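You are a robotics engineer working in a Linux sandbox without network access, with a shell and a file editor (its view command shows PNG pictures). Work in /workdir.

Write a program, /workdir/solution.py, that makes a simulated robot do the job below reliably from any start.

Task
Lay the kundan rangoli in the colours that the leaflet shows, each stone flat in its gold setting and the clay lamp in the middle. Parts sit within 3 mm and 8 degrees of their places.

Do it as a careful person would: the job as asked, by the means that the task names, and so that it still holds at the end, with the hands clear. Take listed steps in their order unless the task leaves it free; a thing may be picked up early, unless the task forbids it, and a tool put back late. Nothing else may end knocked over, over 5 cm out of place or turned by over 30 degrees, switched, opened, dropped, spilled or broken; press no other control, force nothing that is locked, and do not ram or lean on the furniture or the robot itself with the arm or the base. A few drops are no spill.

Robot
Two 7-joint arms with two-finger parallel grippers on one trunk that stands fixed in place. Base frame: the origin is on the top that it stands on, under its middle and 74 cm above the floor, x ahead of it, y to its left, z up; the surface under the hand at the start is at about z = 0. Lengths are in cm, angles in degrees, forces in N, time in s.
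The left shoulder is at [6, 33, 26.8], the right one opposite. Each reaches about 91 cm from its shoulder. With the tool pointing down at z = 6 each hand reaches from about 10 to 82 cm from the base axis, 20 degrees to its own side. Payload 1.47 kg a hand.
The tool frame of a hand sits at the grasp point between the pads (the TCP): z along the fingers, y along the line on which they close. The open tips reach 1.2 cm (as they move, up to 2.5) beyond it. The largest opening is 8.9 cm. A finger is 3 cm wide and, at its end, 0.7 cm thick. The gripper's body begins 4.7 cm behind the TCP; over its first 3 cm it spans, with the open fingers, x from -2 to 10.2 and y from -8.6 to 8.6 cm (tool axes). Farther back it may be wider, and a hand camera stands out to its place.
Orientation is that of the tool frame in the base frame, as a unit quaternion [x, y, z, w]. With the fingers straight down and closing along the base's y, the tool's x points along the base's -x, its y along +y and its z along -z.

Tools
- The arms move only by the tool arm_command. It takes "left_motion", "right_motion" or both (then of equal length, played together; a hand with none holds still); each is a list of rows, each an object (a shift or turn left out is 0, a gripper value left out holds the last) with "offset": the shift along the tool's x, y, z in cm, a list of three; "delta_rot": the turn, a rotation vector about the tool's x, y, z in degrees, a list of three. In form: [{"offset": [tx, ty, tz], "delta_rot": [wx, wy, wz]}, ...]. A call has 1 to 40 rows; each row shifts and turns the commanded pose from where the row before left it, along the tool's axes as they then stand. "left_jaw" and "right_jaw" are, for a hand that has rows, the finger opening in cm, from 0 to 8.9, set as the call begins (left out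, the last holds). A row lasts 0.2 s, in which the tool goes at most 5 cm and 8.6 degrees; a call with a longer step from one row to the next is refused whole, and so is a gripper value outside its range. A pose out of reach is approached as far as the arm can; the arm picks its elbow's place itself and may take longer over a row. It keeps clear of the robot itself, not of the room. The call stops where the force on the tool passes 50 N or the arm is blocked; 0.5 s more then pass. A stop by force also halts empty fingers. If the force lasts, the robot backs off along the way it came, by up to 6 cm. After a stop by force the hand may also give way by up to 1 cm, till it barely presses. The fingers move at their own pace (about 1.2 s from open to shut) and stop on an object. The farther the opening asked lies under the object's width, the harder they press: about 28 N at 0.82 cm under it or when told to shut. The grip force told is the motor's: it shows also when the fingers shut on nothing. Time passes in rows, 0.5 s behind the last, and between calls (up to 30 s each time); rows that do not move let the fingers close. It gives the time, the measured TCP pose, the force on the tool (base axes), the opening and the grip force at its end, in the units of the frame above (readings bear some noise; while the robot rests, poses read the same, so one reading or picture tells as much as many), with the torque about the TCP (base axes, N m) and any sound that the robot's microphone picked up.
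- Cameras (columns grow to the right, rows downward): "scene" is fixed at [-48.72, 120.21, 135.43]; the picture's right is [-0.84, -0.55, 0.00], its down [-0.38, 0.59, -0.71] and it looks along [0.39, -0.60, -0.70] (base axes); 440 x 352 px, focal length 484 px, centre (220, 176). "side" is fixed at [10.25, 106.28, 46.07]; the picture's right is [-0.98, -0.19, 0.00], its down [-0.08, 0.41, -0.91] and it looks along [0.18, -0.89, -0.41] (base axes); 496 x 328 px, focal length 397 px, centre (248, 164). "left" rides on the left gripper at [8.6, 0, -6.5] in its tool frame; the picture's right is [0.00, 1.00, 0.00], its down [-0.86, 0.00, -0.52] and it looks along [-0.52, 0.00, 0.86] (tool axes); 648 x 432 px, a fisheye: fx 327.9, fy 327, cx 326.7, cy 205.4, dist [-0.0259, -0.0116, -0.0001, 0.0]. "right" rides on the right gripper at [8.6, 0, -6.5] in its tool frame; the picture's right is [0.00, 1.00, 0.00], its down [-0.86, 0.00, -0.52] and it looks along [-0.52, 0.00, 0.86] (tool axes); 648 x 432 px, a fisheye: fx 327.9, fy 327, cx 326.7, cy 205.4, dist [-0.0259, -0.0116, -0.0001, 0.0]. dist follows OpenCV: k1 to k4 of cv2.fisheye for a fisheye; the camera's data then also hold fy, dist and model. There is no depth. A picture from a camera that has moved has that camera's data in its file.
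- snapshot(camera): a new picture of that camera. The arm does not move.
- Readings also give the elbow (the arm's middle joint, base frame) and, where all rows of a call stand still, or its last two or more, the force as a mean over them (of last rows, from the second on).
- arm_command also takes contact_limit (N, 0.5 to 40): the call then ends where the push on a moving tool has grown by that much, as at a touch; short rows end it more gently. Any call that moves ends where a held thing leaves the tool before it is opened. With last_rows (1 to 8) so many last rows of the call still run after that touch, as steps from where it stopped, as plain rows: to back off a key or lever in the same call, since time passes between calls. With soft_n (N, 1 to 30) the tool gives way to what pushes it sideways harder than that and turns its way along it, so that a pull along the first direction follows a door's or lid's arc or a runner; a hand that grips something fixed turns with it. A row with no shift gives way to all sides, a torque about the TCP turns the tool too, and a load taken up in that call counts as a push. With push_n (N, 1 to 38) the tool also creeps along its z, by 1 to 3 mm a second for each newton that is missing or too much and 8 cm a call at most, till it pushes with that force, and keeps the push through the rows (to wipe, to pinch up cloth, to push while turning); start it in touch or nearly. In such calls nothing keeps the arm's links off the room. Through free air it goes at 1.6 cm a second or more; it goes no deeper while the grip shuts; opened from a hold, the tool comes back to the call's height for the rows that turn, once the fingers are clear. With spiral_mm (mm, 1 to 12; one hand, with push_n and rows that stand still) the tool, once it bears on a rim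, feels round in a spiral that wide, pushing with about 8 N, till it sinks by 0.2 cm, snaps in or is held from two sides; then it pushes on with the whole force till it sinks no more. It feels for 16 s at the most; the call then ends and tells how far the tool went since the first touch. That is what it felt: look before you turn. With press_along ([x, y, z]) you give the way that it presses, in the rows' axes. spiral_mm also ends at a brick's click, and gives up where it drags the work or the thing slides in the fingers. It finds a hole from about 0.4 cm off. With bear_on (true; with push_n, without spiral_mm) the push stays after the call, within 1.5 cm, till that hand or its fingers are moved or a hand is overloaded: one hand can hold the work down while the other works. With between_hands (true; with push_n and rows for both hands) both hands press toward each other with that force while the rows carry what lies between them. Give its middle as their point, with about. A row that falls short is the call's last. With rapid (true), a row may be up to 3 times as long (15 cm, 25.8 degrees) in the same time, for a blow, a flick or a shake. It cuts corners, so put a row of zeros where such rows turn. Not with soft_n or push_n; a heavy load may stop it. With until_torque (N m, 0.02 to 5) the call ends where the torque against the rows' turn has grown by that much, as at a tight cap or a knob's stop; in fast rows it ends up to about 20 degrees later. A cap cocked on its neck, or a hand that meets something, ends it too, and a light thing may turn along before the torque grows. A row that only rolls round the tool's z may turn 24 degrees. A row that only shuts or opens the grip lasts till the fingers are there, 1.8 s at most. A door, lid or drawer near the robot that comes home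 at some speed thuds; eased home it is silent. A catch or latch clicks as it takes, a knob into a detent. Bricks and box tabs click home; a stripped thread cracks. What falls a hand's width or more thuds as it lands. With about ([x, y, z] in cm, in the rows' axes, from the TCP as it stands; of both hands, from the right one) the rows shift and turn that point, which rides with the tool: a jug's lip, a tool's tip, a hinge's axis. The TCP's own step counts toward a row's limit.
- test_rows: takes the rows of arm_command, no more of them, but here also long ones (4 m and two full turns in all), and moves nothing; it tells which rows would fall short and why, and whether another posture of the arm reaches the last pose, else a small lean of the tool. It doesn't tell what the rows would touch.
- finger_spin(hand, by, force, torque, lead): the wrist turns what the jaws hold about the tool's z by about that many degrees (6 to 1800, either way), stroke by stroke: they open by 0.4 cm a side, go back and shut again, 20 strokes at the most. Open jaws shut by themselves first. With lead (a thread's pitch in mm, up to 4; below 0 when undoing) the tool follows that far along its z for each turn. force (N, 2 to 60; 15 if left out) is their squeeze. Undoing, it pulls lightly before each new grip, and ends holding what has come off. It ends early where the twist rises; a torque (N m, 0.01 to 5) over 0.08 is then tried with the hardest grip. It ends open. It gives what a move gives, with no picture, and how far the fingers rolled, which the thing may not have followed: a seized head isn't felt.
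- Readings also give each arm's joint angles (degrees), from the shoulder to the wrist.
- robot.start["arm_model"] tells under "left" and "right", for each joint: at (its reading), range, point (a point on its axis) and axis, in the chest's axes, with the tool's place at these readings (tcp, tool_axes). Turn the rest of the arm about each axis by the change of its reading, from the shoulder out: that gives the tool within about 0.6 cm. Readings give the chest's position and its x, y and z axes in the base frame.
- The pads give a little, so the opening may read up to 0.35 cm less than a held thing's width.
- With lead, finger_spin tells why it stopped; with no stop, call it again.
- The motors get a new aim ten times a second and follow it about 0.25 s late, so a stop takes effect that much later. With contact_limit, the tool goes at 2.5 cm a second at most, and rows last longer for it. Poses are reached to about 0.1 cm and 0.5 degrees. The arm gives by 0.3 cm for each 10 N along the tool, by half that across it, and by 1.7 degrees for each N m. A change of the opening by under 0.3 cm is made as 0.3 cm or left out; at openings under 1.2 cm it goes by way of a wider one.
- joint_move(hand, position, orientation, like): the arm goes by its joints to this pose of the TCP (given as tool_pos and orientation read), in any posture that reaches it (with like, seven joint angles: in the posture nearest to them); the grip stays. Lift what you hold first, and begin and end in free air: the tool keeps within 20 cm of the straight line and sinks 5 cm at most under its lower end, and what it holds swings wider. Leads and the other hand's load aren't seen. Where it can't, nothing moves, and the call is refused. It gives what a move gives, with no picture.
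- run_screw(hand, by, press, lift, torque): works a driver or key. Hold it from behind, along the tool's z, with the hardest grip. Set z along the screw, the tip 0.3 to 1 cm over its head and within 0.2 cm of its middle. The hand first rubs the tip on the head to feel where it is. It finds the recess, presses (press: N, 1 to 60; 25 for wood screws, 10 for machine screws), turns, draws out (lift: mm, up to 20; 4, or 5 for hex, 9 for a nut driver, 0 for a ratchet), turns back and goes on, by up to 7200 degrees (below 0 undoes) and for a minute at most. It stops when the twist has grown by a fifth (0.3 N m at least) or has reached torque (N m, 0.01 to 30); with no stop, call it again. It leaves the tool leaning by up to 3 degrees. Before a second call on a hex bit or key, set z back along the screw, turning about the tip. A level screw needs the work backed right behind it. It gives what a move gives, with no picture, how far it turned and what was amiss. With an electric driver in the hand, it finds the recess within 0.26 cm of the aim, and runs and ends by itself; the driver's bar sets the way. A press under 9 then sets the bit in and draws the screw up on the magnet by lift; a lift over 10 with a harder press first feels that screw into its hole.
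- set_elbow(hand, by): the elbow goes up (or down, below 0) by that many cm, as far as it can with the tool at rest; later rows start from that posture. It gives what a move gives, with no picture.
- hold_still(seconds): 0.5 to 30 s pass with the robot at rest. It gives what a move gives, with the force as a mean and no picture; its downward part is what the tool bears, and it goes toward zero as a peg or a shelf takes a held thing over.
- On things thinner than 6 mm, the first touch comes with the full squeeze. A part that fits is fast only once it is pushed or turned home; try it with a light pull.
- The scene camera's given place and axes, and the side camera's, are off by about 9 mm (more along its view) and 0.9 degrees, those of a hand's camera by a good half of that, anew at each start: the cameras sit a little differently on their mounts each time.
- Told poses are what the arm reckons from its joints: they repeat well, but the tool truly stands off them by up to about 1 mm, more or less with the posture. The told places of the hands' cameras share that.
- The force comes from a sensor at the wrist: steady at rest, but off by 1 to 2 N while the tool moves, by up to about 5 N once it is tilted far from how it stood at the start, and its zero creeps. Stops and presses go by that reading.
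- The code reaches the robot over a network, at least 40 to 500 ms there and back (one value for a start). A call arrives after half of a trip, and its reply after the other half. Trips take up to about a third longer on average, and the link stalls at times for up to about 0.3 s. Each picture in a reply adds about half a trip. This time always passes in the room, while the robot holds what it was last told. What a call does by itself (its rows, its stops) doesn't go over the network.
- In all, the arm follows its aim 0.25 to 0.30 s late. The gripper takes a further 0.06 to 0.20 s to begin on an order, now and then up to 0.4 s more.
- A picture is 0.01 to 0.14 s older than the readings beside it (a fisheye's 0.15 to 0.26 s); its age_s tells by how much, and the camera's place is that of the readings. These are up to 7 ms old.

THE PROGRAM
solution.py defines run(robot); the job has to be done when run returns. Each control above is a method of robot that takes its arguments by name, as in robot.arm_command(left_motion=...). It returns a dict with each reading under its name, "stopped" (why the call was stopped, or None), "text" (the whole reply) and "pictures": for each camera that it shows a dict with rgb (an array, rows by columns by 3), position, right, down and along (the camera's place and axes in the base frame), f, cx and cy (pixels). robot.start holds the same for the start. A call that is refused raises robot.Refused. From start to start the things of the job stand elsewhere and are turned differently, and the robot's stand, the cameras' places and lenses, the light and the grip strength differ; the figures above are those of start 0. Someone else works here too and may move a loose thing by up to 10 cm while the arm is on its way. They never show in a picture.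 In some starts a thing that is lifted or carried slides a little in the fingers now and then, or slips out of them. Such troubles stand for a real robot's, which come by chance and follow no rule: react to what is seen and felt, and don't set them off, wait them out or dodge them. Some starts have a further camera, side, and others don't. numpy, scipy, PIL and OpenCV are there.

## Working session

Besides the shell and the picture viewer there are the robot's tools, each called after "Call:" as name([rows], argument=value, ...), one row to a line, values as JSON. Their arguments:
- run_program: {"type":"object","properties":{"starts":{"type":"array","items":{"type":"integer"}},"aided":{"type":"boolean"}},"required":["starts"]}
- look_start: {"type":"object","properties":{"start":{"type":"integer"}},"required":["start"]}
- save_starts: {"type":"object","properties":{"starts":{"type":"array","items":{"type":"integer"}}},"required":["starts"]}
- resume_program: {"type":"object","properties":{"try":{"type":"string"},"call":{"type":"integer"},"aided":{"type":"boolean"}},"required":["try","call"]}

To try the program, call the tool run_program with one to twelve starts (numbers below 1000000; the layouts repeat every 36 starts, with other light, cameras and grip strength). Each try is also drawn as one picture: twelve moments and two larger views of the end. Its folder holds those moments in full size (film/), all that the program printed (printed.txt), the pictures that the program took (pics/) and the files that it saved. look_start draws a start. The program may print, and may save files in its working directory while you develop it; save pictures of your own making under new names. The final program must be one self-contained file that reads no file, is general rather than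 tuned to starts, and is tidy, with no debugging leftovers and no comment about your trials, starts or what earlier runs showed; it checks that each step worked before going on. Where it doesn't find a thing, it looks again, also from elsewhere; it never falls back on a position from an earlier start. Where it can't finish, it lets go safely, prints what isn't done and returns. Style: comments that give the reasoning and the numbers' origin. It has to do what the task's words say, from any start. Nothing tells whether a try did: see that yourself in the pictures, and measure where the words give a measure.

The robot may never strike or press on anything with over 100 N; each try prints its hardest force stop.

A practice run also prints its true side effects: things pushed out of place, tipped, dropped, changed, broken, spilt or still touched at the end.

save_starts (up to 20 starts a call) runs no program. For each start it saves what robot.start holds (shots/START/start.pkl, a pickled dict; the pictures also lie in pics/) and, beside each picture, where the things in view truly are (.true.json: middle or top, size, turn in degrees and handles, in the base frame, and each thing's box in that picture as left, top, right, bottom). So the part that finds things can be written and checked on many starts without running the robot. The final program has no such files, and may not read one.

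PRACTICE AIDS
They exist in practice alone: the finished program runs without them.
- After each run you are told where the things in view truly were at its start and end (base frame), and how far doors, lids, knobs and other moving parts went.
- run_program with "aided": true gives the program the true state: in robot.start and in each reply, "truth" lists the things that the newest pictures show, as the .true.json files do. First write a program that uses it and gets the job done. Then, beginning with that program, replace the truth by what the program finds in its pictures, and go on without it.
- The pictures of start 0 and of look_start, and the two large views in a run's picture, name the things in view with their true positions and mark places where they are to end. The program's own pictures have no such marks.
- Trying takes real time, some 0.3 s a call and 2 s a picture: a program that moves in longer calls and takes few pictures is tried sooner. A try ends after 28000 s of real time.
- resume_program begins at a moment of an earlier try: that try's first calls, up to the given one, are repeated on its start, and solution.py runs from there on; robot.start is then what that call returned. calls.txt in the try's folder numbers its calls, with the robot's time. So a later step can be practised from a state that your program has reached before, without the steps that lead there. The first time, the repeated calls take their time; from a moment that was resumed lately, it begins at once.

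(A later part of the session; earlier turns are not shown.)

View /workdir/runs/029_start234/film.png

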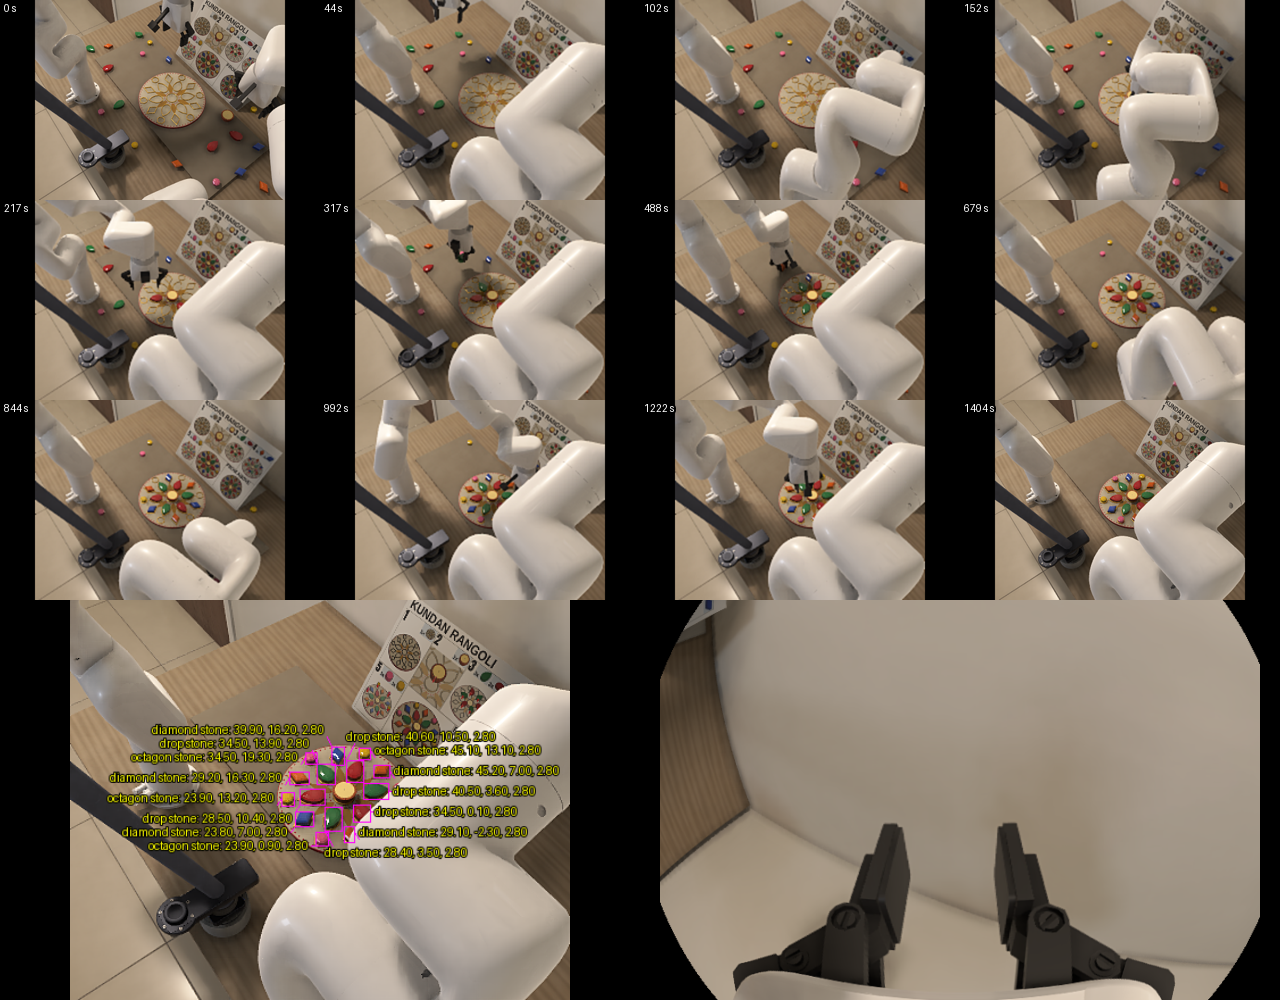

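```bash
cd /workdir && cat src/p8_job.py; ls runs/029_start234 runs/029_start234/pics | head -20; ls runs/029_start234/pics | wc -l
```

```text
# ---------------------------------------------------------------------------------------------
# The job.
# ---------------------------------------------------------------------------------------------
HOVER = RIM_HEIGHT + 0.6  # a part's height over its setting while it is lined up
# A setting leaves less than 1 mm of play. If a part meets the rim, it is tried beside that place:
# first toward and away from the camera, which is the direction that one view tells worst.
FEELING = [(0, 0), (-0.09, 0), (0.09, 0), (-0.05, 0.08), (-0.05, -0.08), (0.05, 0.08), (0.05, -0.08),
           (-0.18, 0), (0.18, 0)]


class Job:
    def __init__(self, robot):
        self.arms = Arms(robot)
        self.parts, self.settings = [], []
        self.mirages = []    # what was sighted but turned out to be no part
        self.doubts = []     # places to look at before the work goes on
        self.plate_lost = False
        self.hand = "left"   # the one that worked last
        self.held = None     # the part in that hand
        self.grip = None     # how it is held
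        self.gripped = None  # its pose in the tool's frame

    @property
    def room(self):
        return self.arms.room

    # ----- Getting to know the place -----

    def prepare(self):
        views = []
        for hand in HANDS:
            self.hand = hand
            views += self.calibrate_hand(hand)
            measure_room(views, self.room)
            if hand == "left":
                self.read_colours()
            views += self.survey(hand)
        for corner in product(self.room.mat[:2], self.room.mat[2:]):
            if measure_room(views, self.room):
                return
            views += filter(None, [self.look_down(corner, 27)])
        raise Setback("the mat's edges do not show")

    def calibrate_hand(self, hand):
        """Finds the plate, ahead or else to a side, and views it from five directions."""
        arms = self.arms
        for side in (0, 0, 15, -15, 30, -30):
            middle = self.room.plate[:3, 3] + [0, side, 0]
            eyes = eyes_round(middle, 8, 29, (150, 180, 210))  # from 30 cm, all of the plate shows
            first = arms.look_at(hand, middle, eyes, 15) if arms.parked else arms.look(hand)
            plate = find_plate(first) if first else None
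            if plate is None:
                arms.park(other_than(hand))
                continue
            if hand == "left":
                arms.room = Room(plate)
            middle = np.append(plate[:2, 3], PLATE_TOP)
            arms.lens[hand].grey = mat_colour(first, plate)
            views = [View(first.picture, first.lens)]
            for out, up, directions in ((16, 17, (170, 190)), (8, 16, (90, 110)), (3, 15, range(0, 360, 30)),
                                        (8, 16, (250, 270)), (8, 21, (330, 0, 30))):
                views.append(arms.look_at(hand, middle, eyes_round(middle, out, up, directions), 15))
            views = [view for view in views if view]
            plate = calibrate(views, plate) if len(views) > 3 else None
            if plate is not None:
                self.room.plate = plate
                return views
        raise Setback(f"the {hand} camera does not find the plate")

    def read_colours(self):
        for out, up in ((19, 17), (14, 20), (24, 20)):
            target = on_leaflet(self.room.leaflet_foot, np.zeros(2)) - [0.5, 0, 0]
            view = self.arms.look_at(self.hand, target, eyes_round(target, out, up, (150, 165, 180)), 20)
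            reading = view and read_leaflet(view, self.room.leaflet_foot)
            if reading:
                self.room.leaflet_foot, tints = reading
                self.settings = [Setting(shape, radius, direction, tints.get((shape, direction), "clay"))
                                 for shape, radius, directions in STEPS for direction in directions]
                return
        raise Setback("the leaflet cannot be read")

    def survey(self, hand):
        """Views of one arm's half of the table: by the plate and by the arm's own column. From
        34 cm up, each covers about 40 by 60 cm."""
        (x, y), side = self.room.plate[:2, 3], 1 if hand == "left" else -1
        spots = [(x + 6, y + side * 20), (x + 6, y + side * 46), (12, side * 52), (12, side * 14)]
        views = [self.look_down(spot, 34, [hand]) for spot in spots]
        return [view for view in views if view]

    def look_down(self, spot, height, hands=None):
        target = np.array([spot[0], max(spot[1], self.room.right_wall + 8), 0])
        for hand in hands or self.hands_for(target):
            view = self.arms.look_at(hand, target, np.vstack([eyes_round(target, out, height) for out in (5, 10)]), 15)
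            if view:
                self.hand = hand
                self.note(view)
                return view
        return None

    def hands_for(self, place):
        """Both hands, first the one on whose side a place is; in the middle, the one at work."""
        return sorted(HANDS, key=lambda hand: place[1] * (-1 if hand == "left" else 1) - 12 * (hand == self.hand))

    def plate_in(self, view):
        plate = plate_in_view(view, self.room.plate)
        if plate is None:
            self.plate_lost = True
            raise Setback("the plate's dots are not where they were")
        return plate

    def find_plate_again(self):
        """The laid stones hide the petals, so the plate is taken to have turned the least that
        fits both rings of dots."""
        old, self.plate_lost = self.room.plate, False
        view = self.arms.look_at(self.hand, old[:3, 3], eyes_round(old[:3, 3], 8, 29), 15)
        plate = view and find_plate(view)
        if plate is not None and plate_in_view(view, old) is None:
            plate = plate_in_view(view, min(plate @ frame(turn("z", np.arange(0, 360, 15))),
                                            key=lambda plate: angle_of(inverse(old) @ plate)))
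            if plate is not None:
                self.room.plate = plate
                for part in self.laid():
                    part.lies_at(plate @ inverse(old) @ part.pose, 0)

    # ----- Keeping track of the parts -----

    def note(self, view):
        """Brings the list of parts up to date with what a view shows."""
        seen = []
        for tint, place, distance in sightings(view, self.room):
            if self.hidden(view, place) or any(
                    mirage.tint == tint and np.linalg.norm(mirage.place - place) < 2 for mirage in self.mirages):
                continue
            known = [part for part in self.parts if part.may_show_as(tint, place)]
            if not known:
                self.parts.append(Part(tint, place, distance))
                seen.append(self.parts[-1])
                continue
            part = min(known, key=lambda part: np.linalg.norm(part.place - place))
            seen.append(part)
            if part.tint == tint and not part.setting:
                part.sightings += 1
                # A highlight can take half of a patch away and so shift its middle.
                astray = distance < 28 and np.linalg.norm(part.place - place) > 1.6 and (
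                    part.pose is None or agreement(view, tint, part.pose) < 0.6)
                if astray or distance < part.seen_from:
                    part.place, part.seen_from, part.pose = place, distance, None
        self.parts = [part for part in self.parts if part.setting or part in seen or not self.gone(part, view)]

    def hidden(self, view, place):
        """Whether the line of sight to a place passes by the held part."""
        return self.held and unit(place - view.eye) @ unit(
            centre_of(self.held.shape, view.tool @ self.gripped) - view.eye) > np.cos(np.radians(18))

    def gone(self, part, view):
        """Whether a view from close by shows nothing of the part's tint where it was."""
        pixels = view.project(part.place + np.pad(np.vstack([regular(9, 0.4), regular(12, 0.9)]), ((0, 0), (0, 1))))
        if np.linalg.norm(part.place - view.eye) > 32 or not view.holds(pixels, 20).all() or pixels[:, 1].max() > 230:
            return False  # from that row down, the fingers may hide it
        colours = view.sample(pixels[None])
        return (not (patches(colours, part.tint) | glare(colours)).any() and not self.hidden(view, part.place)
                and self.room.in_sight(view.eye, part.place))

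    def laid(self):
        return [part for part in self.parts if part.setting]

    def loose(self, tint):
        return [part for part in self.parts if part.tint == tint and not part.setting]

    def others(self, part):
        return [other for other in self.parts if other is not part]

    def props(self, part):
        """The measured parts that this one is near enough to lean on."""
        return [other for other in self.others(part) if other.pose is not None
                and other.distance(part.place) < part.shape.radius]

    def free_settings(self, tint):
        taken = [part.setting for part in self.parts]
        return [setting for setting in self.settings if setting.tint == tint and setting not in taken]

    def search(self, tint, around):
        """Looks the table over from nearer, outward from a point, till a part of the tint shows."""
        self.mirages = [mirage for mirage in self.mirages if mirage.tint != tint]
        x, y = self.room.plate[:2, 3]
        spots = np.array([(a, b) for a in np.arange(x + 24, -8, -18) for b in np.arange(y - 58, y + 60, 19)])
        for spot in sorted(spots, key=lambda spot: np.linalg.norm(spot - around[:2])):
            if not self.loose(tint):
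                self.look_down(spot, 27)

    def close_views(self, part):
        """Views of a part from close by and from sides that differ by 42 degrees or more."""
        views = []
        for hand in self.hands_for(part.place):
            while len(views) < 5:
                eyes = np.vstack([eyes_round(part.place, 10.5, 15.5), eyes_round(part.place, 12, 21)])
                for view in views:
                    eyes = eyes[unit(eyes - part.place) @ unit(view.eye - part.place) < np.cos(np.radians(42))]
                view = self.arms.look_at(hand, part.place, eyes[:12] if len(eyes) > 17 else eyes)
                view = view or self.arms.look_at(hand, part.place, eyes)
                if view is None:
                    break
                self.hand = hand
                views.append(view)
                self.note(view)
                yield view

    def examine(self, part):
        """Measures a part's pose, and its neighbours', from two or more close views."""
        views = []
        for view in self.close_views(part):
            views = [*views[-2:], view]
            if part not in self.parts:
                raise Setback(f"the {part} is no longer where it was")
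            # Over half of the outline has to lie on edges. Where other parts hide some of it, a
            # third view has to make up for a lower score.
            if len(views) > 1 and self.measure(part, views, 0.42 if len(views) > 2 and self.props(part) else 0.55):
                self.tell_crown(part, views)
                for other in self.others(part):
                    if other.pose is None and np.linalg.norm(other.place - part.place) < 8:
                        self.measure(other, views, 0.55)
                self.merge(part)
                return views
        self.parts = self.others(part)
        self.mirages.append(part)
        raise Setback(f"what was taken for a {part} does not fit one")

    def measure(self, part, views, least):
        pose, face, score = lying_pose(views, part.tint, part.place, self.room, self.props(part))
        if score < least:
            return False
        part.lies_at(pose, face)
        return True

    def tell_crown(self, part, views):
        """Which face of a stone on its side is the crown shows only in a view along its faces."""
        def edgewise(eyes):
            return np.abs(unit(eyes - part.place) @ part.pose[:3, 2]) < np.sin(np.radians(5))
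        if abs(tilt_of(part.pose) - 90) < 35 and not any(edgewise(view.eye) for view in views):
            eyes = np.vstack([eyes_round(part.place, 4, 18), eyes_round(part.place, 10.5, 15.5, range(0, 360, 10))])
            view = self.arms.look_at(self.hand, part.place, eyes[edgewise(eyes)])
            if view:
                views.append(view)
                self.measure(part, views, 0.42)

    def merge(self, part):
        """Entries with their middle in a measured part are that part again, sighted twice or, on
        a shaded side, in a false tint. If one of them is laid, that is the one to keep."""
        twins = [other for other in self.parts
                 if part.distance(other.place) < 0.4 and (other.tint == part.tint or not other.setting)]
        kept = next((twin for twin in twins if twin.setting), part)
        self.parts = [other for other in self.parts if other is kept or other not in twins]

    def refit(self, part, views):
        """Refines a lying part's pose with one more view, in which its edges or else its tint must
        show that it is still where it was."""
        lying = part.face, self.room, self.props(part)
        pose, _ = fit_lying(views, part.tint, part.pose, *lying, (5, 3, 2.5))
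        check, score = fit_lying(views[-1:], part.tint, pose, *lying, (4, 2.5))
        shift = np.linalg.norm(centre_of(part.shape, check) - part.place)
        by_edges = score > (0.3 if self.props(part) else 0.42) and shift < 0.4  # the pads leave 0.55
        if not by_edges and agreement(views[-1], part.tint, pose) < 0.75:
            part.pose = None
            raise Setback(f"the {part} is not where it was measured")
        part.lies_at(pose, part.face)

    # ----- Taking a part -----

    def plan_grasp(self, part, to_setting):
        """(hand, grasp, posture over it, whether the part can go straight into a setting), or None."""
        level = part.face == 0 and self.room.level_at(part.place) < PLATE_TOP and not self.props(part)
        for straight in (True, False) if level and to_setting else (False,):
            grasps = grasps_of(part, self.room, self.others(part), straight)
            if straight:
                grasps = [grasp for grasp in grasps if len(self.placings(part, grasp.grip, in_hand(part, grasp))[0])]
            else:
                grasps = [grasp._replace(cost=grasp.cost + righting(part.shape, grasp.grip, in_hand(part, grasp))[1])
                          for grasp in grasps]
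            best = (np.inf,)
            for rank, hand in enumerate(self.hands_for(part.place)):
                for opening in dict.fromkeys(grasp.opening for grasp in sorted(grasps, key=lambda grasp: grasp.cost)):
                    group = [grasp._replace(cost=grasp.cost + 25 * rank) for grasp in grasps
                             if grasp.opening == opening and grasp.cost + 50 * rank < best[0]]
                    best = min(best, self.reach_grasp(hand, part, group, straight) or best, key=lambda plan: plan[0])
< truncated lines 287-373 >
...+= [part.place, self.arms.tool(self.hand)[:3, 3]]
            raise Setback(f"the {part} is not in the fingers")

    def look_at_held(self):
        """A view, and how far it shows the held part from where it was gripped.

        One view cannot tell a slide along the fingers from one across them, so a part that has
        slid by more than the view's own error is put down and taken anew."""
        view = self.arms.look(self.hand)
        self.check_hold()
        # The pads fix the part's turn about the tool's x and z; about y it can pivot between them.
        slide, score = slide_in_hand(view, self.held.tint, self.gripped, [0.1, 0.1, 0.01, 0.2, 2, 0.3])
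        if score < 0.35 or np.abs(slide[:3]).max() > 0.25 or abs(slide[4]) > 4.5:
            raise Setback(f"the {self.held} has moved in the fingers")
        return view, slide

    # ----- Putting a part down -----

    def placings(self, part, grip, held):
        """Tool poses that put the held part into a free setting with room for the fingers: the
        poses, their costs, and for each the setting and the part's pose on the plate."""
        others = self.others(part)
        options = [(setting, seat) for setting in self.free_settings(part.tint) for seat in setting.seats
                   if all(other.setting or other.distance(carry(self.room.plate @ seat, part.shape.corners)).min() > 0
                          for other in others)]
        tools = self.room.plate @ np.reshape([seat for _, seat in options], (-1, 4, 4)) @ inverse(held)
        ground, parts = hand_room(tools, [grip.width + 0.7], self.room, others)
        good = np.flatnonzero((ground > 0) & (parts > 0.3))
        return tools[good], 20 * np.maximum(1.2 - parts[good], 0), [options[k] for k in good]

    def plan_placing(self, hand, part, grip, held, start=None):
        tools, costs, options = self.placings(part, grip, held)
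        space = self.arms.space(hand, grip.width, load_of(part.shape, held))
        best = self.arms.posture_for(hand, space.way_down(tools), costs, space, start)
        return best and (best[2], *options[best[1]])

    def lay(self):
        """Carries the held part to a free setting, lines it up there and lowers it in."""
        arms, hand, part = self.arms, self.hand, self.held
        plan = self.plan_placing(hand, part, self.grip, self.gripped)
        if not plan:
            raise Setback("no setting can be reached with this grasp")
        posture, setting, seat = plan
        arms.travel(hand, posture)
        view, slide = self.look_at_held()
        # Measured up here: lower down, the rims show behind the part's outline. Along x, this view
        # and those before the grasp are about equally good, so their mean is taken.
        held = shifted(self.gripped, slide[:3] * [0.5, 1, 0])
        for _ in range(4):
            goal = self.plate_in(view) @ seat @ inverse(held)
            hover = shifted(goal, HOVER * UP)
            if np.linalg.norm(view.tool[:3, 3] - hover[:3, 3]) < 0.3:
                break
            if arms.line(hand, hover, view.tool, stride=0.45, contact_limit=4):
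                self.check_hold()
                self.doubts.append(goal[:3, 3])
                raise Setback("something is in the way over the setting")
            view, _ = self.look_at_held()
        else:
            raise Setback(f"the {part} does not come to stand over its setting")
        self.lower(view, goal)
        self.let_go(self.room.plate @ seat, 0)
        part.setting = setting
        view = arms.look(hand)
        self.note(view)
        if not self.looks_seated(part, view):
            self.check_seat(part)

    def lower(self, view, goal):
        """Lowers the held part till it touches; the height tells the plate from the setting's rim."""
        sideways = unit(goal[:3, :2].T * [1, 1, 0])
        for shift in FEELING:
            aim = shifted(goal, shift @ sideways)
            over = shifted(aim, (RIM_HEIGHT + 0.2) * UP)
            lifted = shifted(view.tool, max(over[2, 3] - view.tool[2, 3], 0) * UP)
            # At 3 mm a second, the push grows by only 2 N more until the arm has stopped.
            rows = (rows_between(view.tool, lifted, 0.3) + rows_between(lifted, over, 0.2) + [STILL]
                    + rows_between(over, shifted(aim, -0.2 * UP), 0.06))
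            self.arms.command(self.hand, rows, contact_limit=2)
            self.check_hold()
            view = self.arms.look(self.hand)
            if view.tool[2, 3] - goal[2, 3] < 0.4 * RIM_HEIGHT:
                return
        raise Setback(f"the {self.held} stands on the rim")

    def let_go(self, pose, face):
        """Opens the fingers a little, rises, and lists the part as lying at the pose."""
        part = self.held
        self.hold(None)
        part.lies_at(pose, face)
        self.parts.append(part)
        self.arms.rise(self.hand, self.arms.opening(self.hand) + RELEASE)

    def put_aside(self):
        """Puts the held part down on a free spot of the mat, as upright as the wrist allows."""
        arms, hand, part, held = self.arms, self.hand, self.held, self.gripped
        x0, x1, y0, y1 = self.room.mat
        spots = np.array(list(product(np.arange(x0 + 5, x1 - 4.9, 2), np.arange(y0 + 5, y1 - 4.9, 2), [MAT_TOP])))
        lean, _ = righting(part.shape, self.grip, held)
        for _ in range(4):
            self.check_hold()
            free = np.min([np.linalg.norm(spots - self.room.plate[:3, 3], axis=1) - PLATE_RADIUS,
                           *[other.distance(spots + UP) for other in self.parts]], 0)
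            # Midway between the columns and the leaflet, the hand can lean every way for the next grasp.
            costs = (12 * np.maximum(7 - free, 0) + 2 * np.abs(spots[:, 0] - 37) + 0.2 * np.abs(spots[:, 1])
                     + 0.3 * np.linalg.norm(spots - arms.tool(hand)[:3, 3], axis=1))
            order = np.argsort(costs)[:min(40, (free > part.shape.radius + 0.7).sum())]
            turns = frame(turn("z", np.arange(0, 360, 30)) @ lean)
            corners = carry(turns @ held, part.shape.corners)
            foot = np.concatenate([corners[..., :2].mean(1), corners[..., 2:].min(1)], 1)
            tools = frame(turns[:, :3, :3], spots[order, None] - foot).reshape(-1, 4, 4)
            ground, parts = hand_room(tools, [self.grip.width + RELEASE], self.room, self.parts)
            good = (ground > min(0.1, ground.max(initial=-9) - 0.05)) & (parts > 0.8)
            space = arms.space(hand)
            best = arms.posture_for(hand, space.way_down(tools[good]), np.repeat(costs[order], len(turns))[good], space)
            if best is None:
                lean = pointing_down(np.zeros(3))[:3, :3]
                continue
            goal = tools[good][best[1]]
            arms.travel(hand, best[2])
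            self.check_hold()
            self.note(arms.look(hand))
            body = carry(goal @ held, part.shape.corners)
            if all(other.distance(body).min() > 0.4 for other in self.parts):
                self.set_down(goal)
                return
        raise Setback("no free spot on the mat")

    def set_down(self, goal):
        """The part may have slid by a centimetre, so the last two are felt."""
        arms, hand, part = self.arms, self.hand, self.held
        near = shifted(goal, 2 * UP)
        rows = rows_between(arms.tool(hand), near, 0.7) + rows_between(near, shifted(goal, -0.5 * UP), 0.12)
        arms.command(hand, rows, contact_limit=3)
        self.check_hold()
        self.let_go(arms.tool(hand) @ self.gripped, None)
        part.pose, part.seen_from = None, 40.0

    # ----- Checking what is laid -----

    def looks_seated(self, part, view):
        """Whether a view shows a laid part's outline level and within 2.5 mm and 6 degrees of its
        setting; the task allows 3 mm and 8 degrees."""
        seat = self.plate_in(view) @ inverse(self.room.plate) @ part.pose

        def level(T):
            return (inverse(seat) @ T)[2, [0, 1, 3]] / [0.005, 0.005, 0.01]
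        pose, score = fit_outline([view], part.tint, seat, level, (4, 2.5), PLATE_FLOOR)
        return score > 0.45 and np.linalg.norm(pose[:3, 3] - seat[:3, 3]) < 0.25 and (
            part.shape is LAMP or angle_of(inverse(seat) @ pose) < 6)

    def check_seat(self, part):
        """Unless one of three close views shows a laid part in its setting, it counts as loose."""
        if not any(self.looks_seated(part, view) for view in islice(self.close_views(part), 3)):
            part.setting, part.pose = None, None
            raise Setback(f"the {part} is not flat in its setting")

    def inspect(self):
        """Looks at all that is laid from two sides, and closer at what neither view confirms."""
        middle, doubtful = self.room.plate[:3, 3], self.laid()
        hand = self.hands_for(middle)[0]
        for directions in ((105, 120, 135), (225, 240, 255)):
            view = self.arms.look_at(hand, middle, eyes_round(middle, 8, 24, directions), 12)
            if view:
                self.hand = hand
                self.note(view)
                doubtful = [part for part in doubtful if not self.looks_seated(part, view)]
        for part in doubtful:
            self.attempt(self.check_seat, part)

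    # ----- The steps -----

    def handle(self, part, to_setting):
        views = self.examine(part)
        if part not in self.parts:
            return  # it was one that is laid
        if len(part.failed) >= 3:
            # Where one grasp after another fails, a push into the open is tried in between.
            part.failed.pop(0)
            if self.push(part):
                return
        plan = self.plan_grasp(part, to_setting)
        if plan is None:
            self.make_room(part)
            return
        hand, grasp, posture, straight = plan
        self.take(part, views, hand, grasp, posture, straight)
        if straight:
            self.lay()
        else:
            self.put_aside()

    def make_room(self, part):
        """Where no grasp is free, a loose neighbour is put aside; or else the part is pushed into
        the open; or else a laid neighbour is taken out again."""
        near = [other for other in self.others(part)
                if other.distance(part.place) < part.shape.radius + 4 and other.setbacks <= part.setbacks]
        part.setbacks += 1
        if all(other.setting for other in near) and self.push(part):
            return
        if not near:
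            raise Setback(f"no free grasp on the {part}")
        nearest = min(near, key=lambda other: (other.setting is not None, other.distance(part.place)))
        nearest.setting = None
        self.handle(nearest, False)

    def attempt(self, step, *arguments):
        """Does a step and tells whether it worked. If not, what is still held goes onto the mat,
        and where a part may have fallen is looked at."""
        try:
            step(*arguments)
            return True
        except TROUBLES as setback:
            print("Setback:", setback)
        for _ in range(4):
            try:
                if self.held:
                    self.put_aside()
                self.arms.rise(self.hand)
                if self.plate_lost:
                    self.find_plate_again()
                while self.doubts:
                    self.look_down(self.doubts.pop(), 25)
                return False
            except TROUBLES as setback:
                print("Setback:", setback)
        if self.held:
            raise Setback(f"the {self.held} cannot be put down")
        return False

    def next_part(self, wanted):
        """The nearest part that is surely there and on this hand's side; troublesome ones last."""
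        here = self.arms.tool(self.hand)[:3, 3]
        # What has come to lie on the plate is in the way, and is taken first.
        strays = [part for part in self.parts if not part.setting and part.setbacks < 3
                  and self.room.level_at(part.place) == PLATE_TOP]
        return min(strays or [part for tint in wanted for part in self.loose(tint) if part.setbacks < 12], default=None,
                   key=lambda part: 60 * part.setbacks + 30 * (part.sightings < 2) + np.linalg.norm(part.place - here)
                   + 40 * (self.hands_for(part.place)[0] != self.hand))

    def do_step(self, shape):
        """Fills all settings of one shape, and searches for the parts that are missing."""
        tints = [tint for tint in SHAPE_OF if SHAPE_OF[tint] is shape]
        searches = []
        for _ in range(15 + 5 * sum(setting.shape is shape for setting in self.settings)):
            wanted = [tint for tint in tints if self.free_settings(tint)]
            part = self.next_part(wanted) if wanted else None
            missing = [tint for tint in wanted if not self.loose(tint) and searches.count(tint) < 4]
            if part:
                if not self.attempt(self.handle, part, part.tint in wanted):
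                    part.setbacks += 1
            elif missing:
                if self.attempt(self.search, missing[0], self.arms.tool(self.hand)[:3, 3]):
                    searches += [missing[0]] * (1 if self.loose(missing[0]) else 4)
            else:
                return

    def unfilled(self):
        return [setting for tint in SHAPE_OF for setting in self.free_settings(tint)]

    def work(self):
        # Back and up, with the camera turned down: away from the leaflet, wherever that stands.
        self.arms.line("left", pointing_down([28, self.arms.tool("left")[1, 3], 34], 0, 15))
        if not any(self.attempt(self.prepare) for _ in range(3)):
            raise Setback("without the plate and the leaflet, nothing can be laid")
        for _ in range(3):
            for shape, _, _ in STEPS:
                self.do_step(shape)
            if self.attempt(self.inspect) and not self.unfilled():
                return

    def finish(self):
        """Whatever is still held is set down where it is, and both arms are parked."""
        arms = self.arms
        if self.held:
            tool = arms.tool(self.hand)
            self.set_down(shifted(tool, -carry(tool @ self.gripped, self.held.shape.corners)[:, 2].min() * UP))
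        for hand in (self.hand, other_than(self.hand)):
            arms.park(hand)


def run(robot):
    job = Job(robot)
    for stage in (job.work, job.finish):
        try:
            stage()
        except Exception as trouble:  # whatever it is, the hands still have to let go and clear
            print("Not done:", trouble)
    for setting in job.unfilled():
        print(f"Not done: the {setting.tint} {setting.shape.name} at {setting.direction} degrees")
runs/029_start234:
calls.txt
film
film.png
pics
printed.txt
solution.py

runs/029_start234/pics:
000_left.json
000_left.png
000_right.json
000_right.png
000_scene.json
000_scene.png
000_side.json
000_side.png
002_left.json
002_left.png
006_left.json
580
```

```bash
cd /workdir && sed -n 280,380p src/p8_job.py; cat src/p4_parts.py
```

```text
                          for grasp in grasps]
            best = (np.inf,)
            for rank, hand in enumerate(self.hands_for(part.place)):
                for opening in dict.fromkeys(grasp.opening for grasp in sorted(grasps, key=lambda grasp: grasp.cost)):
                    group = [grasp._replace(cost=grasp.cost + 25 * rank) for grasp in grasps
                             if grasp.opening == opening and grasp.cost + 50 * rank < best[0]]
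                    best = min(best, self.reach_grasp(hand, part, group, straight) or best, key=lambda plan: plan[0])
            # A straight grasp that has failed before costs over 200; the way by the mat is better.
            if len(best) > 1 and (best[0] < 170 or not straight):
                return best[1:]
        return None

    def reach_grasp(self, hand, part, grasps, straight):
        """The best of some grasps with one opening for this hand, as (cost, *plan), or None."""
        while grasps:
            space = self.arms.space(hand, grasps[0].opening)
            chains = space.way_down(np.array([grasp.tool for grasp in grasps]))
            # After a setback, the next grasp is a different one.
            costs = (np.array([grasp.cost + 200 * part.failures(grasp.tool) for grasp in grasps])
                     + self.arms.rng.random(len(grasps)) * 15 * part.setbacks)
            best = self.arms.posture_for(hand, chains, costs, space)
            if best is None:
                return None
            grasp = grasps.pop(best[1])
            if not straight or self.plan_placing(hand, part, grasp.grip, in_hand(part, grasp), best[2]):
                return best[0], hand, grasp, best[2], straight
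        return None

    def take(self, part, views, hand, grasp, posture, straight):
        """Checks from over the part that it still lies there, goes down, grips and lifts it."""
        arms = self.arms
        part.failed.append(grasp.tool)  # till the part is lifted
        on_part = inverse(part.pose) @ grasp.tool
        views = views if hand == self.hand else []
        self.hand = hand
        arms.travel(hand, posture)
        views.append(arms.look(hand))
        self.note(views[-1])
        if part not in self.parts or part.pose is None:
            raise Setback(f"the {part} is no longer where it was")
        self.refit(part, views)
        goal = part.pose @ on_part
        if hand_room(goal[None], [grasp.opening], self.room, self.others(part))[1] < 0:
            raise Setback("something has come to lie in the fingers' way")
        if arms.space(hand, grasp.opening).of_arm(follow(hand, arms.joints(hand), goal)[0]) < -1.0:
            raise Setback("the arm's posture leaves no room to go down")
        _, near, _ = arms.space(hand, grasp.opening).way_down(goal)
        # In motion the force reads up to 2 N off, so three times that is surely a touch.
        stopped = arms.command(hand, rows_between(views[-1].tool, near, 0.45) + [STILL] + rows_between(near, goal, 0.4),
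                               grasp.opening, contact_limit=6)
        views.append(arms.look(hand))
        if stopped or np.linalg.norm(views[-1].tool[:3, 3] - goal[:3, 3]) > 0.3:
            part.pose = None
            raise Setback(f"the fingers did not get down to the {part}")
        if straight:
            self.refit(part, views)  # from this close it is surest where the part will sit in the hand
        self.parts = self.others(part)
        self.hold(part, grasp.grip, squared_up(grasp.grip, inverse(views[-1].tool) @ part.pose))
        # 0.9 cm under the part's width gives the full squeeze, and shows if it is lost.
        arms.rise(hand, grasp.grip.width - 0.9)
        self.check_hold()
        part.failed.clear()

    def push(self, part):
        """Pushes a part toward open ground, and tells whether there was a way to."""
        arms = self.arms
        tools, shifts, costs = pushes_of(part, self.room, self.others(part))
        for hand in self.hands_for(part.place):
            space = arms.space(hand, SHUT)
            chains = np.concatenate([space.way_down(tools), shifted(tools, shifts)[:, None]], 1)
            best = arms.posture_for(hand, chains, costs + arms.rng.random(len(costs)) * 15 * part.setbacks, space)
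            if best:
                self.hand = hand
                arms.rise(hand, SHUT)
                arms.travel(hand, best[2])
                part.pose, part.seen_from = None, 40.0
                _, near, begin, end = chains[best[1]]
                if any(arms.line(hand, goal, stride=0.4, contact_limit=5) for goal in (near, begin)):
                    raise Setback(f"the fingers did not get down beside the {part}")
                arms.line(hand, end, stride=0.3, contact_limit=12)
                part.place, part.failed = part.place + arms.tool(hand)[:3, 3] - begin[:3, 3], []
                return True
        return False

    def hold(self, part, grip=None, gripped=None):
        self.held, self.grip, self.gripped = part, grip, gripped
        self.arms.load[self.hand] = part and load_of(part.shape, gripped)

    def check_hold(self):
        """The pads give by up to 0.35 cm; empty, they close by 0.9 cm."""
        part = self.held
        if self.arms.opening(self.hand) < self.grip.width - 0.65:
            self.hold(None)
            self.doubts += [part.place, self.arms.tool(self.hand)[:3, 3]]
            raise Setback(f"the {part} is not in the fingers")

    def look_at_held(self):
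        """A view, and how far it shows the held part from where it was gripped.

        One view cannot tell a slide along the fingers from one across them, so a part that has
        slid by more than the view's own error is put down and taken anew."""


# ---------------------------------------------------------------------------------------------
# The parts, and their poses from their outlines. A part's frame has its origin in the middle of
# its underside, x along its length and z up.
# ---------------------------------------------------------------------------------------------
# A way to grip a shape by two parallel faces: the line of closing, the width there, and a grid
# over the patch that both pads meet.
Grip = namedtuple("Grip", "across width patch")


class Shape:
    def __init__(self, name, outline, tiers, period, grips, sides):
        """tiers: (height, scale of the outline); period: the turn that maps it onto itself;
        grips: pairs of walls (direction, x of their middle, half their length); sides: directions
        of the walls that it can lie on, within one period."""
        self.name, self.period = name, period
        self.corners = np.array([(s * x, s * y, z) for z, s in tiers for x, y in outline])
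        self.middle = np.array([0, 0, tiers[-1][0] / 2])
        self.radius = np.linalg.norm(self.corners[:, :2], axis=1).max()
        self.turns = turn("z", np.arange(0, 360, period))
        self.faces = np.vstack([-UP, UP, turn("z", sides)[:, :, 0]])  # underside, crown, walls
        self.grips = []
        for direction, x, half in grips:
            across, along, _ = turn("z", direction).T
            patch = [[x, 0, z] + a * along for a in np.linspace(-half, half, 5)
                     for z in np.linspace(tiers[1][0], tiers[2][0], 9)]
            self.grips.append(Grip(across, np.ptp(self.corners @ across), np.array(patch)))
        hull = ConvexHull(self.corners)
        self.planes = np.unique(hull.equations.round(3), axis=0)
        # Points all over it, to tell how near it comes to an edge such as the mat's.
        shares = np.array([(i, j, 3 - i - j) for i in range(4) for j in range(4 - i)]) / 3
        skin = (shares @ self.corners[hull.simplices]).reshape(-1, 3)
        self.skin = skin[np.unique((skin / 0.3).round(), axis=0, return_index=True)[1]]


def regular(n, radius):
    return radius * turn("z", np.arange(n) * 360 / n)[:, :2, 0]


# Sizes as measured with the calibrated hand cameras: upright walls under a crown of two steps.
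STONE = ((0, 0.88), (0.14, 1), (1.5, 1), (1.8, 0.78), (2.0, 0.48))
DROP_SIDE = [(1.53, 1.06), (0.06, 1.65), (-1.35, 1.65), (-2.45, 0.95)]
DROP = Shape("drop", [(2.75, 0), *DROP_SIDE, (-2.75, 0), *[(x, -y) for x, y in DROP_SIDE[::-1]]],
             STONE, 360, [(90, -0.64, 0.7)], [90, -90, 68, -68])
# A drop has only one pair of parallel walls. Lying on one, it is taken by underside and crown.
DROP.grips.append(Grip(UP, STONE[-1][0], np.mgrid[-1.1:0.7:5j, -0.7:0.7:9j, 1:2].reshape(3, -1).T))
DIAMOND = Shape("diamond", [(2.3, 0), (0, 1.5), (-2.3, 0), (0, -1.5)],
                STONE, 180, [(56.9, 0, 0.8), (123.1, 0, 0.8)], [56.9, 123.1])
OCTAGON = Shape("octagon", regular(8, 1.35), STONE, 45, [(22.5 + 45 * k, 0, 0.5) for k in range(4)], [22.5])
LAMP = Shape("lamp", regular(36, 1.0), ((0, 2.08), (1.6, 2.57), (2.3, 2.6)),
             10, [(20 * k, 0, 0.5) for k in range(9)], [0])
WAX = Shape("wax", regular(36, 2.1), ((2.44, 1), (2.45, 1)), 10, [], [])  # the lamp's, in the lamp's frame
SHAPE_OF = {"clay": LAMP, "red": DROP, "green": DROP, "orange": DIAMOND, "blue": DIAMOND,
            "pink": OCTAGON, "yellow": OCTAGON}


def centre_of(shape, pose):
    return pose[..., :3, :3] @ shape.middle + pose[..., :3, 3]


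def moved(shape, pose, x):
    """The pose after a shift and a turn about the part's middle, both along the base's axes."""
    about = frame(p=centre_of(shape, pose))
    return about @ twist(x) @ inverse(about) @ pose


def facing(direction):
    """Two unit vectors square to a direction, as rows."""
    a = unit(np.cross(direction, np.eye(3)[np.argmin(np.abs(direction))]))
    return np.array([a, np.cross(unit(direction), a)])


def blob_planes(view, tint, near):
    """Normals of 32 planes through the camera that touch the coloured patch nearest to a point."""
    half, n = SHAPE_OF[tint].radius + 3, 161
    axes, steps = facing(near - view.eye), np.linspace(-half, half, n)
    P = near + steps[None, :, None] * axes[0] + steps[:, None, None] * axes[1]
    pixels = view.project(P)
    colours = cv2.GaussianBlur(view.sample(pixels), (0, 0), 1)
    mask = cv2.morphologyEx(patches(colours, tint).astype(np.uint8), cv2.MORPH_OPEN, np.ones((3, 3)))
    count, labels = cv2.connectedComponents(mask)
    nearness = np.exp(-((P - near) ** 2).sum(-1) / 6) * (2 * half / n) ** 2
    areas = np.bincount(labels.ravel(), nearness.ravel())[1:]
    if count < 2 or areas.max() < 0.5:
        return None
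    patch = labels == 1 + areas.argmax()
    if not view.holds(pixels[patch]).all():
        return None
    outward = regular(32, 1.0) @ axes
    touching = P[patch][(P[patch] @ outward.T).argmax(0)]
    return unit(np.cross(np.cross(touching - view.eye, outward), touching - view.eye))


@cache
def attitudes(shape):
    """All the ways that a part can lie, about 12 degrees apart."""
    found = []
    for tilt in range(0, 181, 12):
        for toward in np.linspace(0, 360, 1 + int(30 * np.sin(np.radians(tilt))), endpoint=False):
            lean = turn("z", toward) @ turn("y", tilt) @ turn("z", -toward)
            found.append(lean @ turn("z", np.arange(0, shape.period, 11.25)))
    return np.concatenate(found)


def rough_poses(shape, seen, R, count):
    """Unlike poses, out of the attitudes R, that fit the touching planes seen from two or more
    eyes; the best first. With the attitude given, each plane is linear in the part's place."""
    normals = np.vstack([planes for _, planes in seen])
    offsets = np.concatenate([planes @ eye for eye, planes in seen])
    wanted = offsets - ((normals @ R).astype(np.float32) @ shape.corners.T.astype(np.float32)).max(-1)
    places = wanted @ np.linalg.pinv(normals).T
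    misfit = np.abs(places @ normals.T - wanted).mean(1)
    poses = []
    for i in np.argsort(misfit)[:400]:
        if len(poses) < count and all(angle_of(R[i].T @ pose[:3, :3] @ shape.turns).min() > 30 for pose in poses):
            poses.append(frame(R[i], places[i]))
    return poses


def surest(view, tint, pose):
    """The shape and the tint to tell a part's outline by. The lamp's clay fades into the wood and
    its own shadow, but the wax has a crisp edge, unless it is seen more than 66 degrees aslant."""
    if tint == "clay" and unit(view.eye - pose[:3, 3]) @ pose[:3, 2] > 0.4:
        return WAX, "wax"
    return SHAPE_OF[tint], tint


def outline_of(view, shape, pose, floor):
    """Points on the part's outline (in its frame), their pixels and the outward normals there.
    Points lower than floor are left out."""
    rays = carry(pose, shape.corners) - view.eye
    sight = unit(rays.mean(0))
    flat = rays @ facing(sight).T / (rays @ sight)[:, None]
    ring = cv2.convexHull(flat.astype(np.float32), returnPoints=False).ravel()
    points, along = [], []
    for i, j in zip(ring, np.roll(ring, -1)):
        a, b = shape.corners[i], shape.corners[j]
        if shape is LAMP and abs(a[2] - b[2]) > 1:
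            continue  # the lamp's waist lies inside its hull
        n = int(np.linalg.norm(flat[i] - flat[j]) * view.focal[0] / 3 + 0.5)  # one per 3 px
        points += [a + (b - a) * (k + 0.5) / n for k in range(n)]
        along += [unit(b - a)] * n
    points, along = np.reshape(points, (-1, 3)), np.reshape(along, (-1, 3))
    pixels = view.project(carry(pose, points))
    normals = unit(view.project(carry(pose, points + 0.01 * along)) - pixels)[:, ::-1] * [1, -1]
    normals *= np.sign(((pixels - view.project(view.eye + sight)) * normals).sum(1))[:, None]
    inside = view.holds(pixels, 8) & (carry(pose, points)[:, 2] > floor)
    return points[inside], pixels[inside], normals[inside]


def edge_offsets(view, tint, pixels, normals, reach):
    """How far out (px) along each normal the part ends, and from 0 to 1 how clearly."""
    t = np.arange(-reach - 4, reach + 4.1, 0.5)
    sideways = normals[:, None, ::-1] * [1, -1]
    line = pixels[:, None] + t[:, None] * normals[:, None]
    colours = sum(view.sample(line + k * sideways) for k in (-1, 0, 1)) / 3
    rows, middle = np.arange(len(pixels)), np.arange(8, len(t) - 8)
    nearness = 1 - 0.3 * (t[middle] / reach) ** 2

    def both_sides(values, n):
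        total = np.cumsum(values, 1)
        return (total[:, middle - 1] - total[:, middle - 1 - n]) / n, (total[:, middle + n] - total[:, middle]) / n
    within, beyond = both_sides(likeness(colours, tint), 6)
    best = ((within - beyond) * nearness).argmax(1)
    # Colours mix linearly across a blurred edge. Measured square to the ground's own colour, the
    # mix is blind to shadows, and its integral is the edge's place to a fraction of a pixel.
    window = colours[rows[:, None], middle[best][:, None] + np.arange(-8, 9)]
    inner, ground = window[:, 2:5].mean(1), unit(window[:, 13:].mean(1) + 8)
    contrast = inner - (inner * ground).sum(1, keepdims=True) * ground
    share = (window[:, 4:13] * contrast[:, None]).sum(-1) / ((contrast ** 2).sum(1, keepdims=True) + 1e-6)
    offsets = t[middle[best]] - 2.25 + 0.5 * np.clip(share, 0, 1).sum(1)
    # An edge is fully clear if the likeness falls by two thirds, and the contrast is 12 grey levels.
    clear = (np.clip(2.5 * (within - beyond)[rows, best] - 0.6, 0, 1)
             * np.clip(np.linalg.norm(contrast, axis=1) / 12, 0, 1))
    # The stones are glossy: seen at a slant, a wall mirrors the ground and has no tint left.
    # There any step in colour will do that has nothing of the tint beyond it.
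    jump = np.linalg.norm(np.subtract(*both_sides(np.sqrt(colours + 10), 3)), axis=-1)
    peak = jump >= cv2.dilate(jump, np.ones((1, 5)))
    peak[:, [0, -1]] = False
    plain = peak * np.clip(jump / 0.5 - 0.3, 0, 1) * np.clip(2 - 2.5 * beyond, 0, 1)
    best = (plain * nearness).argmax(1)
    untinted = (0.6 * plain[rows, best] > clear) & (tint != "wax")
    return np.where(untinted, t[middle[best]], offsets), np.where(untinted, 0.6 * plain[rows, best], clear)


def fit_outline(views, tint, pose, prior, reaches, floor):
    """Refines a pose on the part's edges in the views, looked for within each of the reaches (px)
    in turn; prior(pose) adds residuals. Returns the pose and its score: the share of the outline
    that has an edge within a pixel."""
    shape = SHAPE_OF[tint]
    # The arm stands up to 1 mm off its told pose, so each of several views may shift by itself.
    slack = [0.05 * view.focal[0] / np.linalg.norm(pose[:3, 3] - view.eye) * (len(views) > 1) for view in views]
    shifts = np.zeros((len(views), 2))
    for reach in reaches:
        edges, clear = [], []
        for k, view in enumerate(views):
            body, colour = surest(view, tint, pose)
            points, pixels, normals = outline_of(view, body, pose, floor)
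            if len(points):
                pixels = pixels + slack[k] * shifts[k]
                offsets, clearness = edge_offsets(view, colour, pixels, normals, reach)
                edges.append((k, points, normals, (pixels * normals).sum(1) + offsets))
                clear.append(clearness)
        if not edges:
            return pose, 0.0
        clear = np.concatenate(clear)

        def misses(T, by):
            return np.concatenate([((views[k].project(carry(T, points)) + slack[k] * by[k]) * normals).sum(1) - found
                                   for k, points, normals, found in edges])

        def residuals(x):
            T = moved(shape, pose, x)
            steady = x[:6] / [2, 2, 2, 20, 20, 20]  # holds what the views leave open
            return misses(T, x[6:].reshape(-1, 2)) * clear, np.concatenate([steady, x[6:], prior(T)])
        x = solve(residuals, np.concatenate([np.zeros(6), shifts.ravel()]), 3, soft=reach / 4)
        pose, shifts = moved(shape, pose, x), x[6:].reshape(-1, 2)
    return pose, float(np.mean((clear > 0.2) * np.exp(-misses(pose, shifts) ** 2)))


# On the plate, the rims hide a part's foot, and its lowest walls mirror their gold.
PLATE_FLOOR = PLATE_TOP + RIM_HEIGHT + 0.25


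def fit_lying(views, tint, pose, face, room, props, reaches):
    """fit_outline for a part that touches the ground, the rims or one of the props (other parts).
    With a face, it lies level on that one."""
    shape = SHAPE_OF[tint]

    def prior(T):
        P = carry(T, shape.skin if face is None else shape.corners)
        over = min([room.to_ground(P).min(), *(prop.distance(P).min() for prop in props)])
        gap = max(over, 0) + min(room.to_ground(P, rims=0).min(), 0)
        return [gap / 0.08, *([] if face is None else T[:2, :3] @ shape.faces[face] / 0.005)]
    floor = PLATE_FLOOR if room.level_at(centre_of(shape, pose)) == PLATE_TOP else -np.inf
    pose, score = fit_outline(views, tint, pose, prior, reaches, floor)
    # From above, the crown hardly shows in the outline, but a stone on its crown stands 4 mm
    # higher than an upright one. So a fit is scored by its gap to the ground, too.
    return pose, score * np.exp(-(prior(pose)[0] / 3) ** 2)


def agreement(view, tint, pose):
    """The share of a part's outline that has its tint (or a highlight) just inside, less the share
    that has it just outside."""
    shape, tint = surest(view, tint, pose)
    _, pixels, normals = outline_of(view, shape, pose, -np.inf)
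    if len(pixels) < 10:
        return 0.0
    cm = normals * view.focal[0] / np.linalg.norm(pose[:3, 3] - view.eye)
    colours = view.sample(np.array([pixels - 0.45 * cm, pixels + 0.25 * cm]))
    within, beyond = patches(colours, tint)
    return np.mean(within | glare(colours[0])) - np.mean(beyond)


def lying_pose(views, tint, near, room, props):
    """Pose of a part that lies near a point, the face it lies level on (or None), and a score."""
    shape = SHAPE_OF[tint]
    seen = [(view.eye, blob_planes(view, tint, near)) for view in views]
    seen = [(eye, planes) for eye, planes in seen if planes is not None]
    if len(seen) < 2:
        return None, None, 0.0
    tries = [(pose, None) for pose in rough_poses(shape, seen, attitudes(shape), 4)]
    for face, normal in enumerate(shape.faces):
        level = np.vstack([facing(-normal), -normal])
        count = 1 + (face > 1)  # on a wall, the crown may face either way
        tries += [(pose, face) for pose in rough_poses(shape, seen, turn("z", np.arange(0, 360, 5)) @ level, count)]
    found = []
    for pose, face in tries:
        pose, score = fit_lying(views, tint, pose, face, room, props, (7, 4, 2.5))
        # It can lean only on something, and a lean too small to tell is taken for none.
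        around = centre_of(shape, pose) + np.pad(regular(12, shape.radius), ((0, 0), (0, 1)))
        even = not props and {room.level_at(p) for p in around} in ({0}, {MAT_TOP})
        doubtful = face is None and (even or tilt_of(pose) < 8)
        # Glossy walls hide their foot, so fits stand 0.5 mm too high, which flatters the crown.
        found.append((score + 0.04 * (face == 0) - 0.25 * doubtful - 0.16 * (tilt_of(pose) > 150), pose, face, score))
    return max(found, key=lambda entry: entry[0])[1:]


def sightings(view, room):
    """(tint, place, range) of the parts that a view shows on the table."""
    pixels = np.stack(np.meshgrid(*[np.arange(n, dtype=float) for n in view.size]), -1)
    ranges = cv2.resize(np.linalg.norm(view.on_level(pixels[::4, ::4], 2.0) - view.eye, axis=-1), view.size)
    # Beyond 56 cm a stone is under 15 px wide; seen flatter than 27 degrees, its place is unsure.
    usable = view.holds(pixels, 2) & (ranges < min(56, 2.2 * (view.eye[2] - 2)))
    colours = cv2.GaussianBlur(view.colours, (0, 0), 0.8)
    found = []
    for tint, shape in SHAPE_OF.items():
        # Highlights are holes in a patch; rims, dots and the plate's red edge are too thin for a part.
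        mask = (patches(colours, tint) & usable).astype(np.uint8)
        outlines = cv2.findContours(mask, cv2.RETR_CCOMP, cv2.CHAIN_APPROX_SIMPLE)[0]
        for outline in outlines:
            x, y = outline[0, 0]
            if cv2.contourArea(outline) * (ranges[y, x] / view.focal[0]) ** 2 < 1.5:
                cv2.drawContours(mask, [outline], -1, 1, -1)
        depth = cv2.distanceTransform(np.pad(mask, 1), cv2.DIST_L2, 5)[1:-1, 1:-1] * ranges / view.focal[0]
        # A stone's patch is at least 2 cm across; only the lamp's can hold a disc of 3.7 cm.
        core = depth > (1.85 if shape is LAMP else 0.7)
        count, _, _, middles = cv2.connectedComponentsWithStats(core.astype(np.uint8))
        for pixel in middles[1:count]:
            place = view.on_level(pixel, room.level_at(view.on_level(pixel, 1.5)) + shape.middle[2])
            distance = np.linalg.norm(place - view.eye)
            whole = view.holds(pixel, shape.radius * view.focal[0] / distance)
            of_lamp = any(t == "clay" and np.linalg.norm(p - place) < 3.3 for t, p, _ in found)
            if whole and room.on_table(place) and room.in_sight(view.eye, place, 0.6) and not of_lamp:
                found.append((tint, place, distance))
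    return found
```

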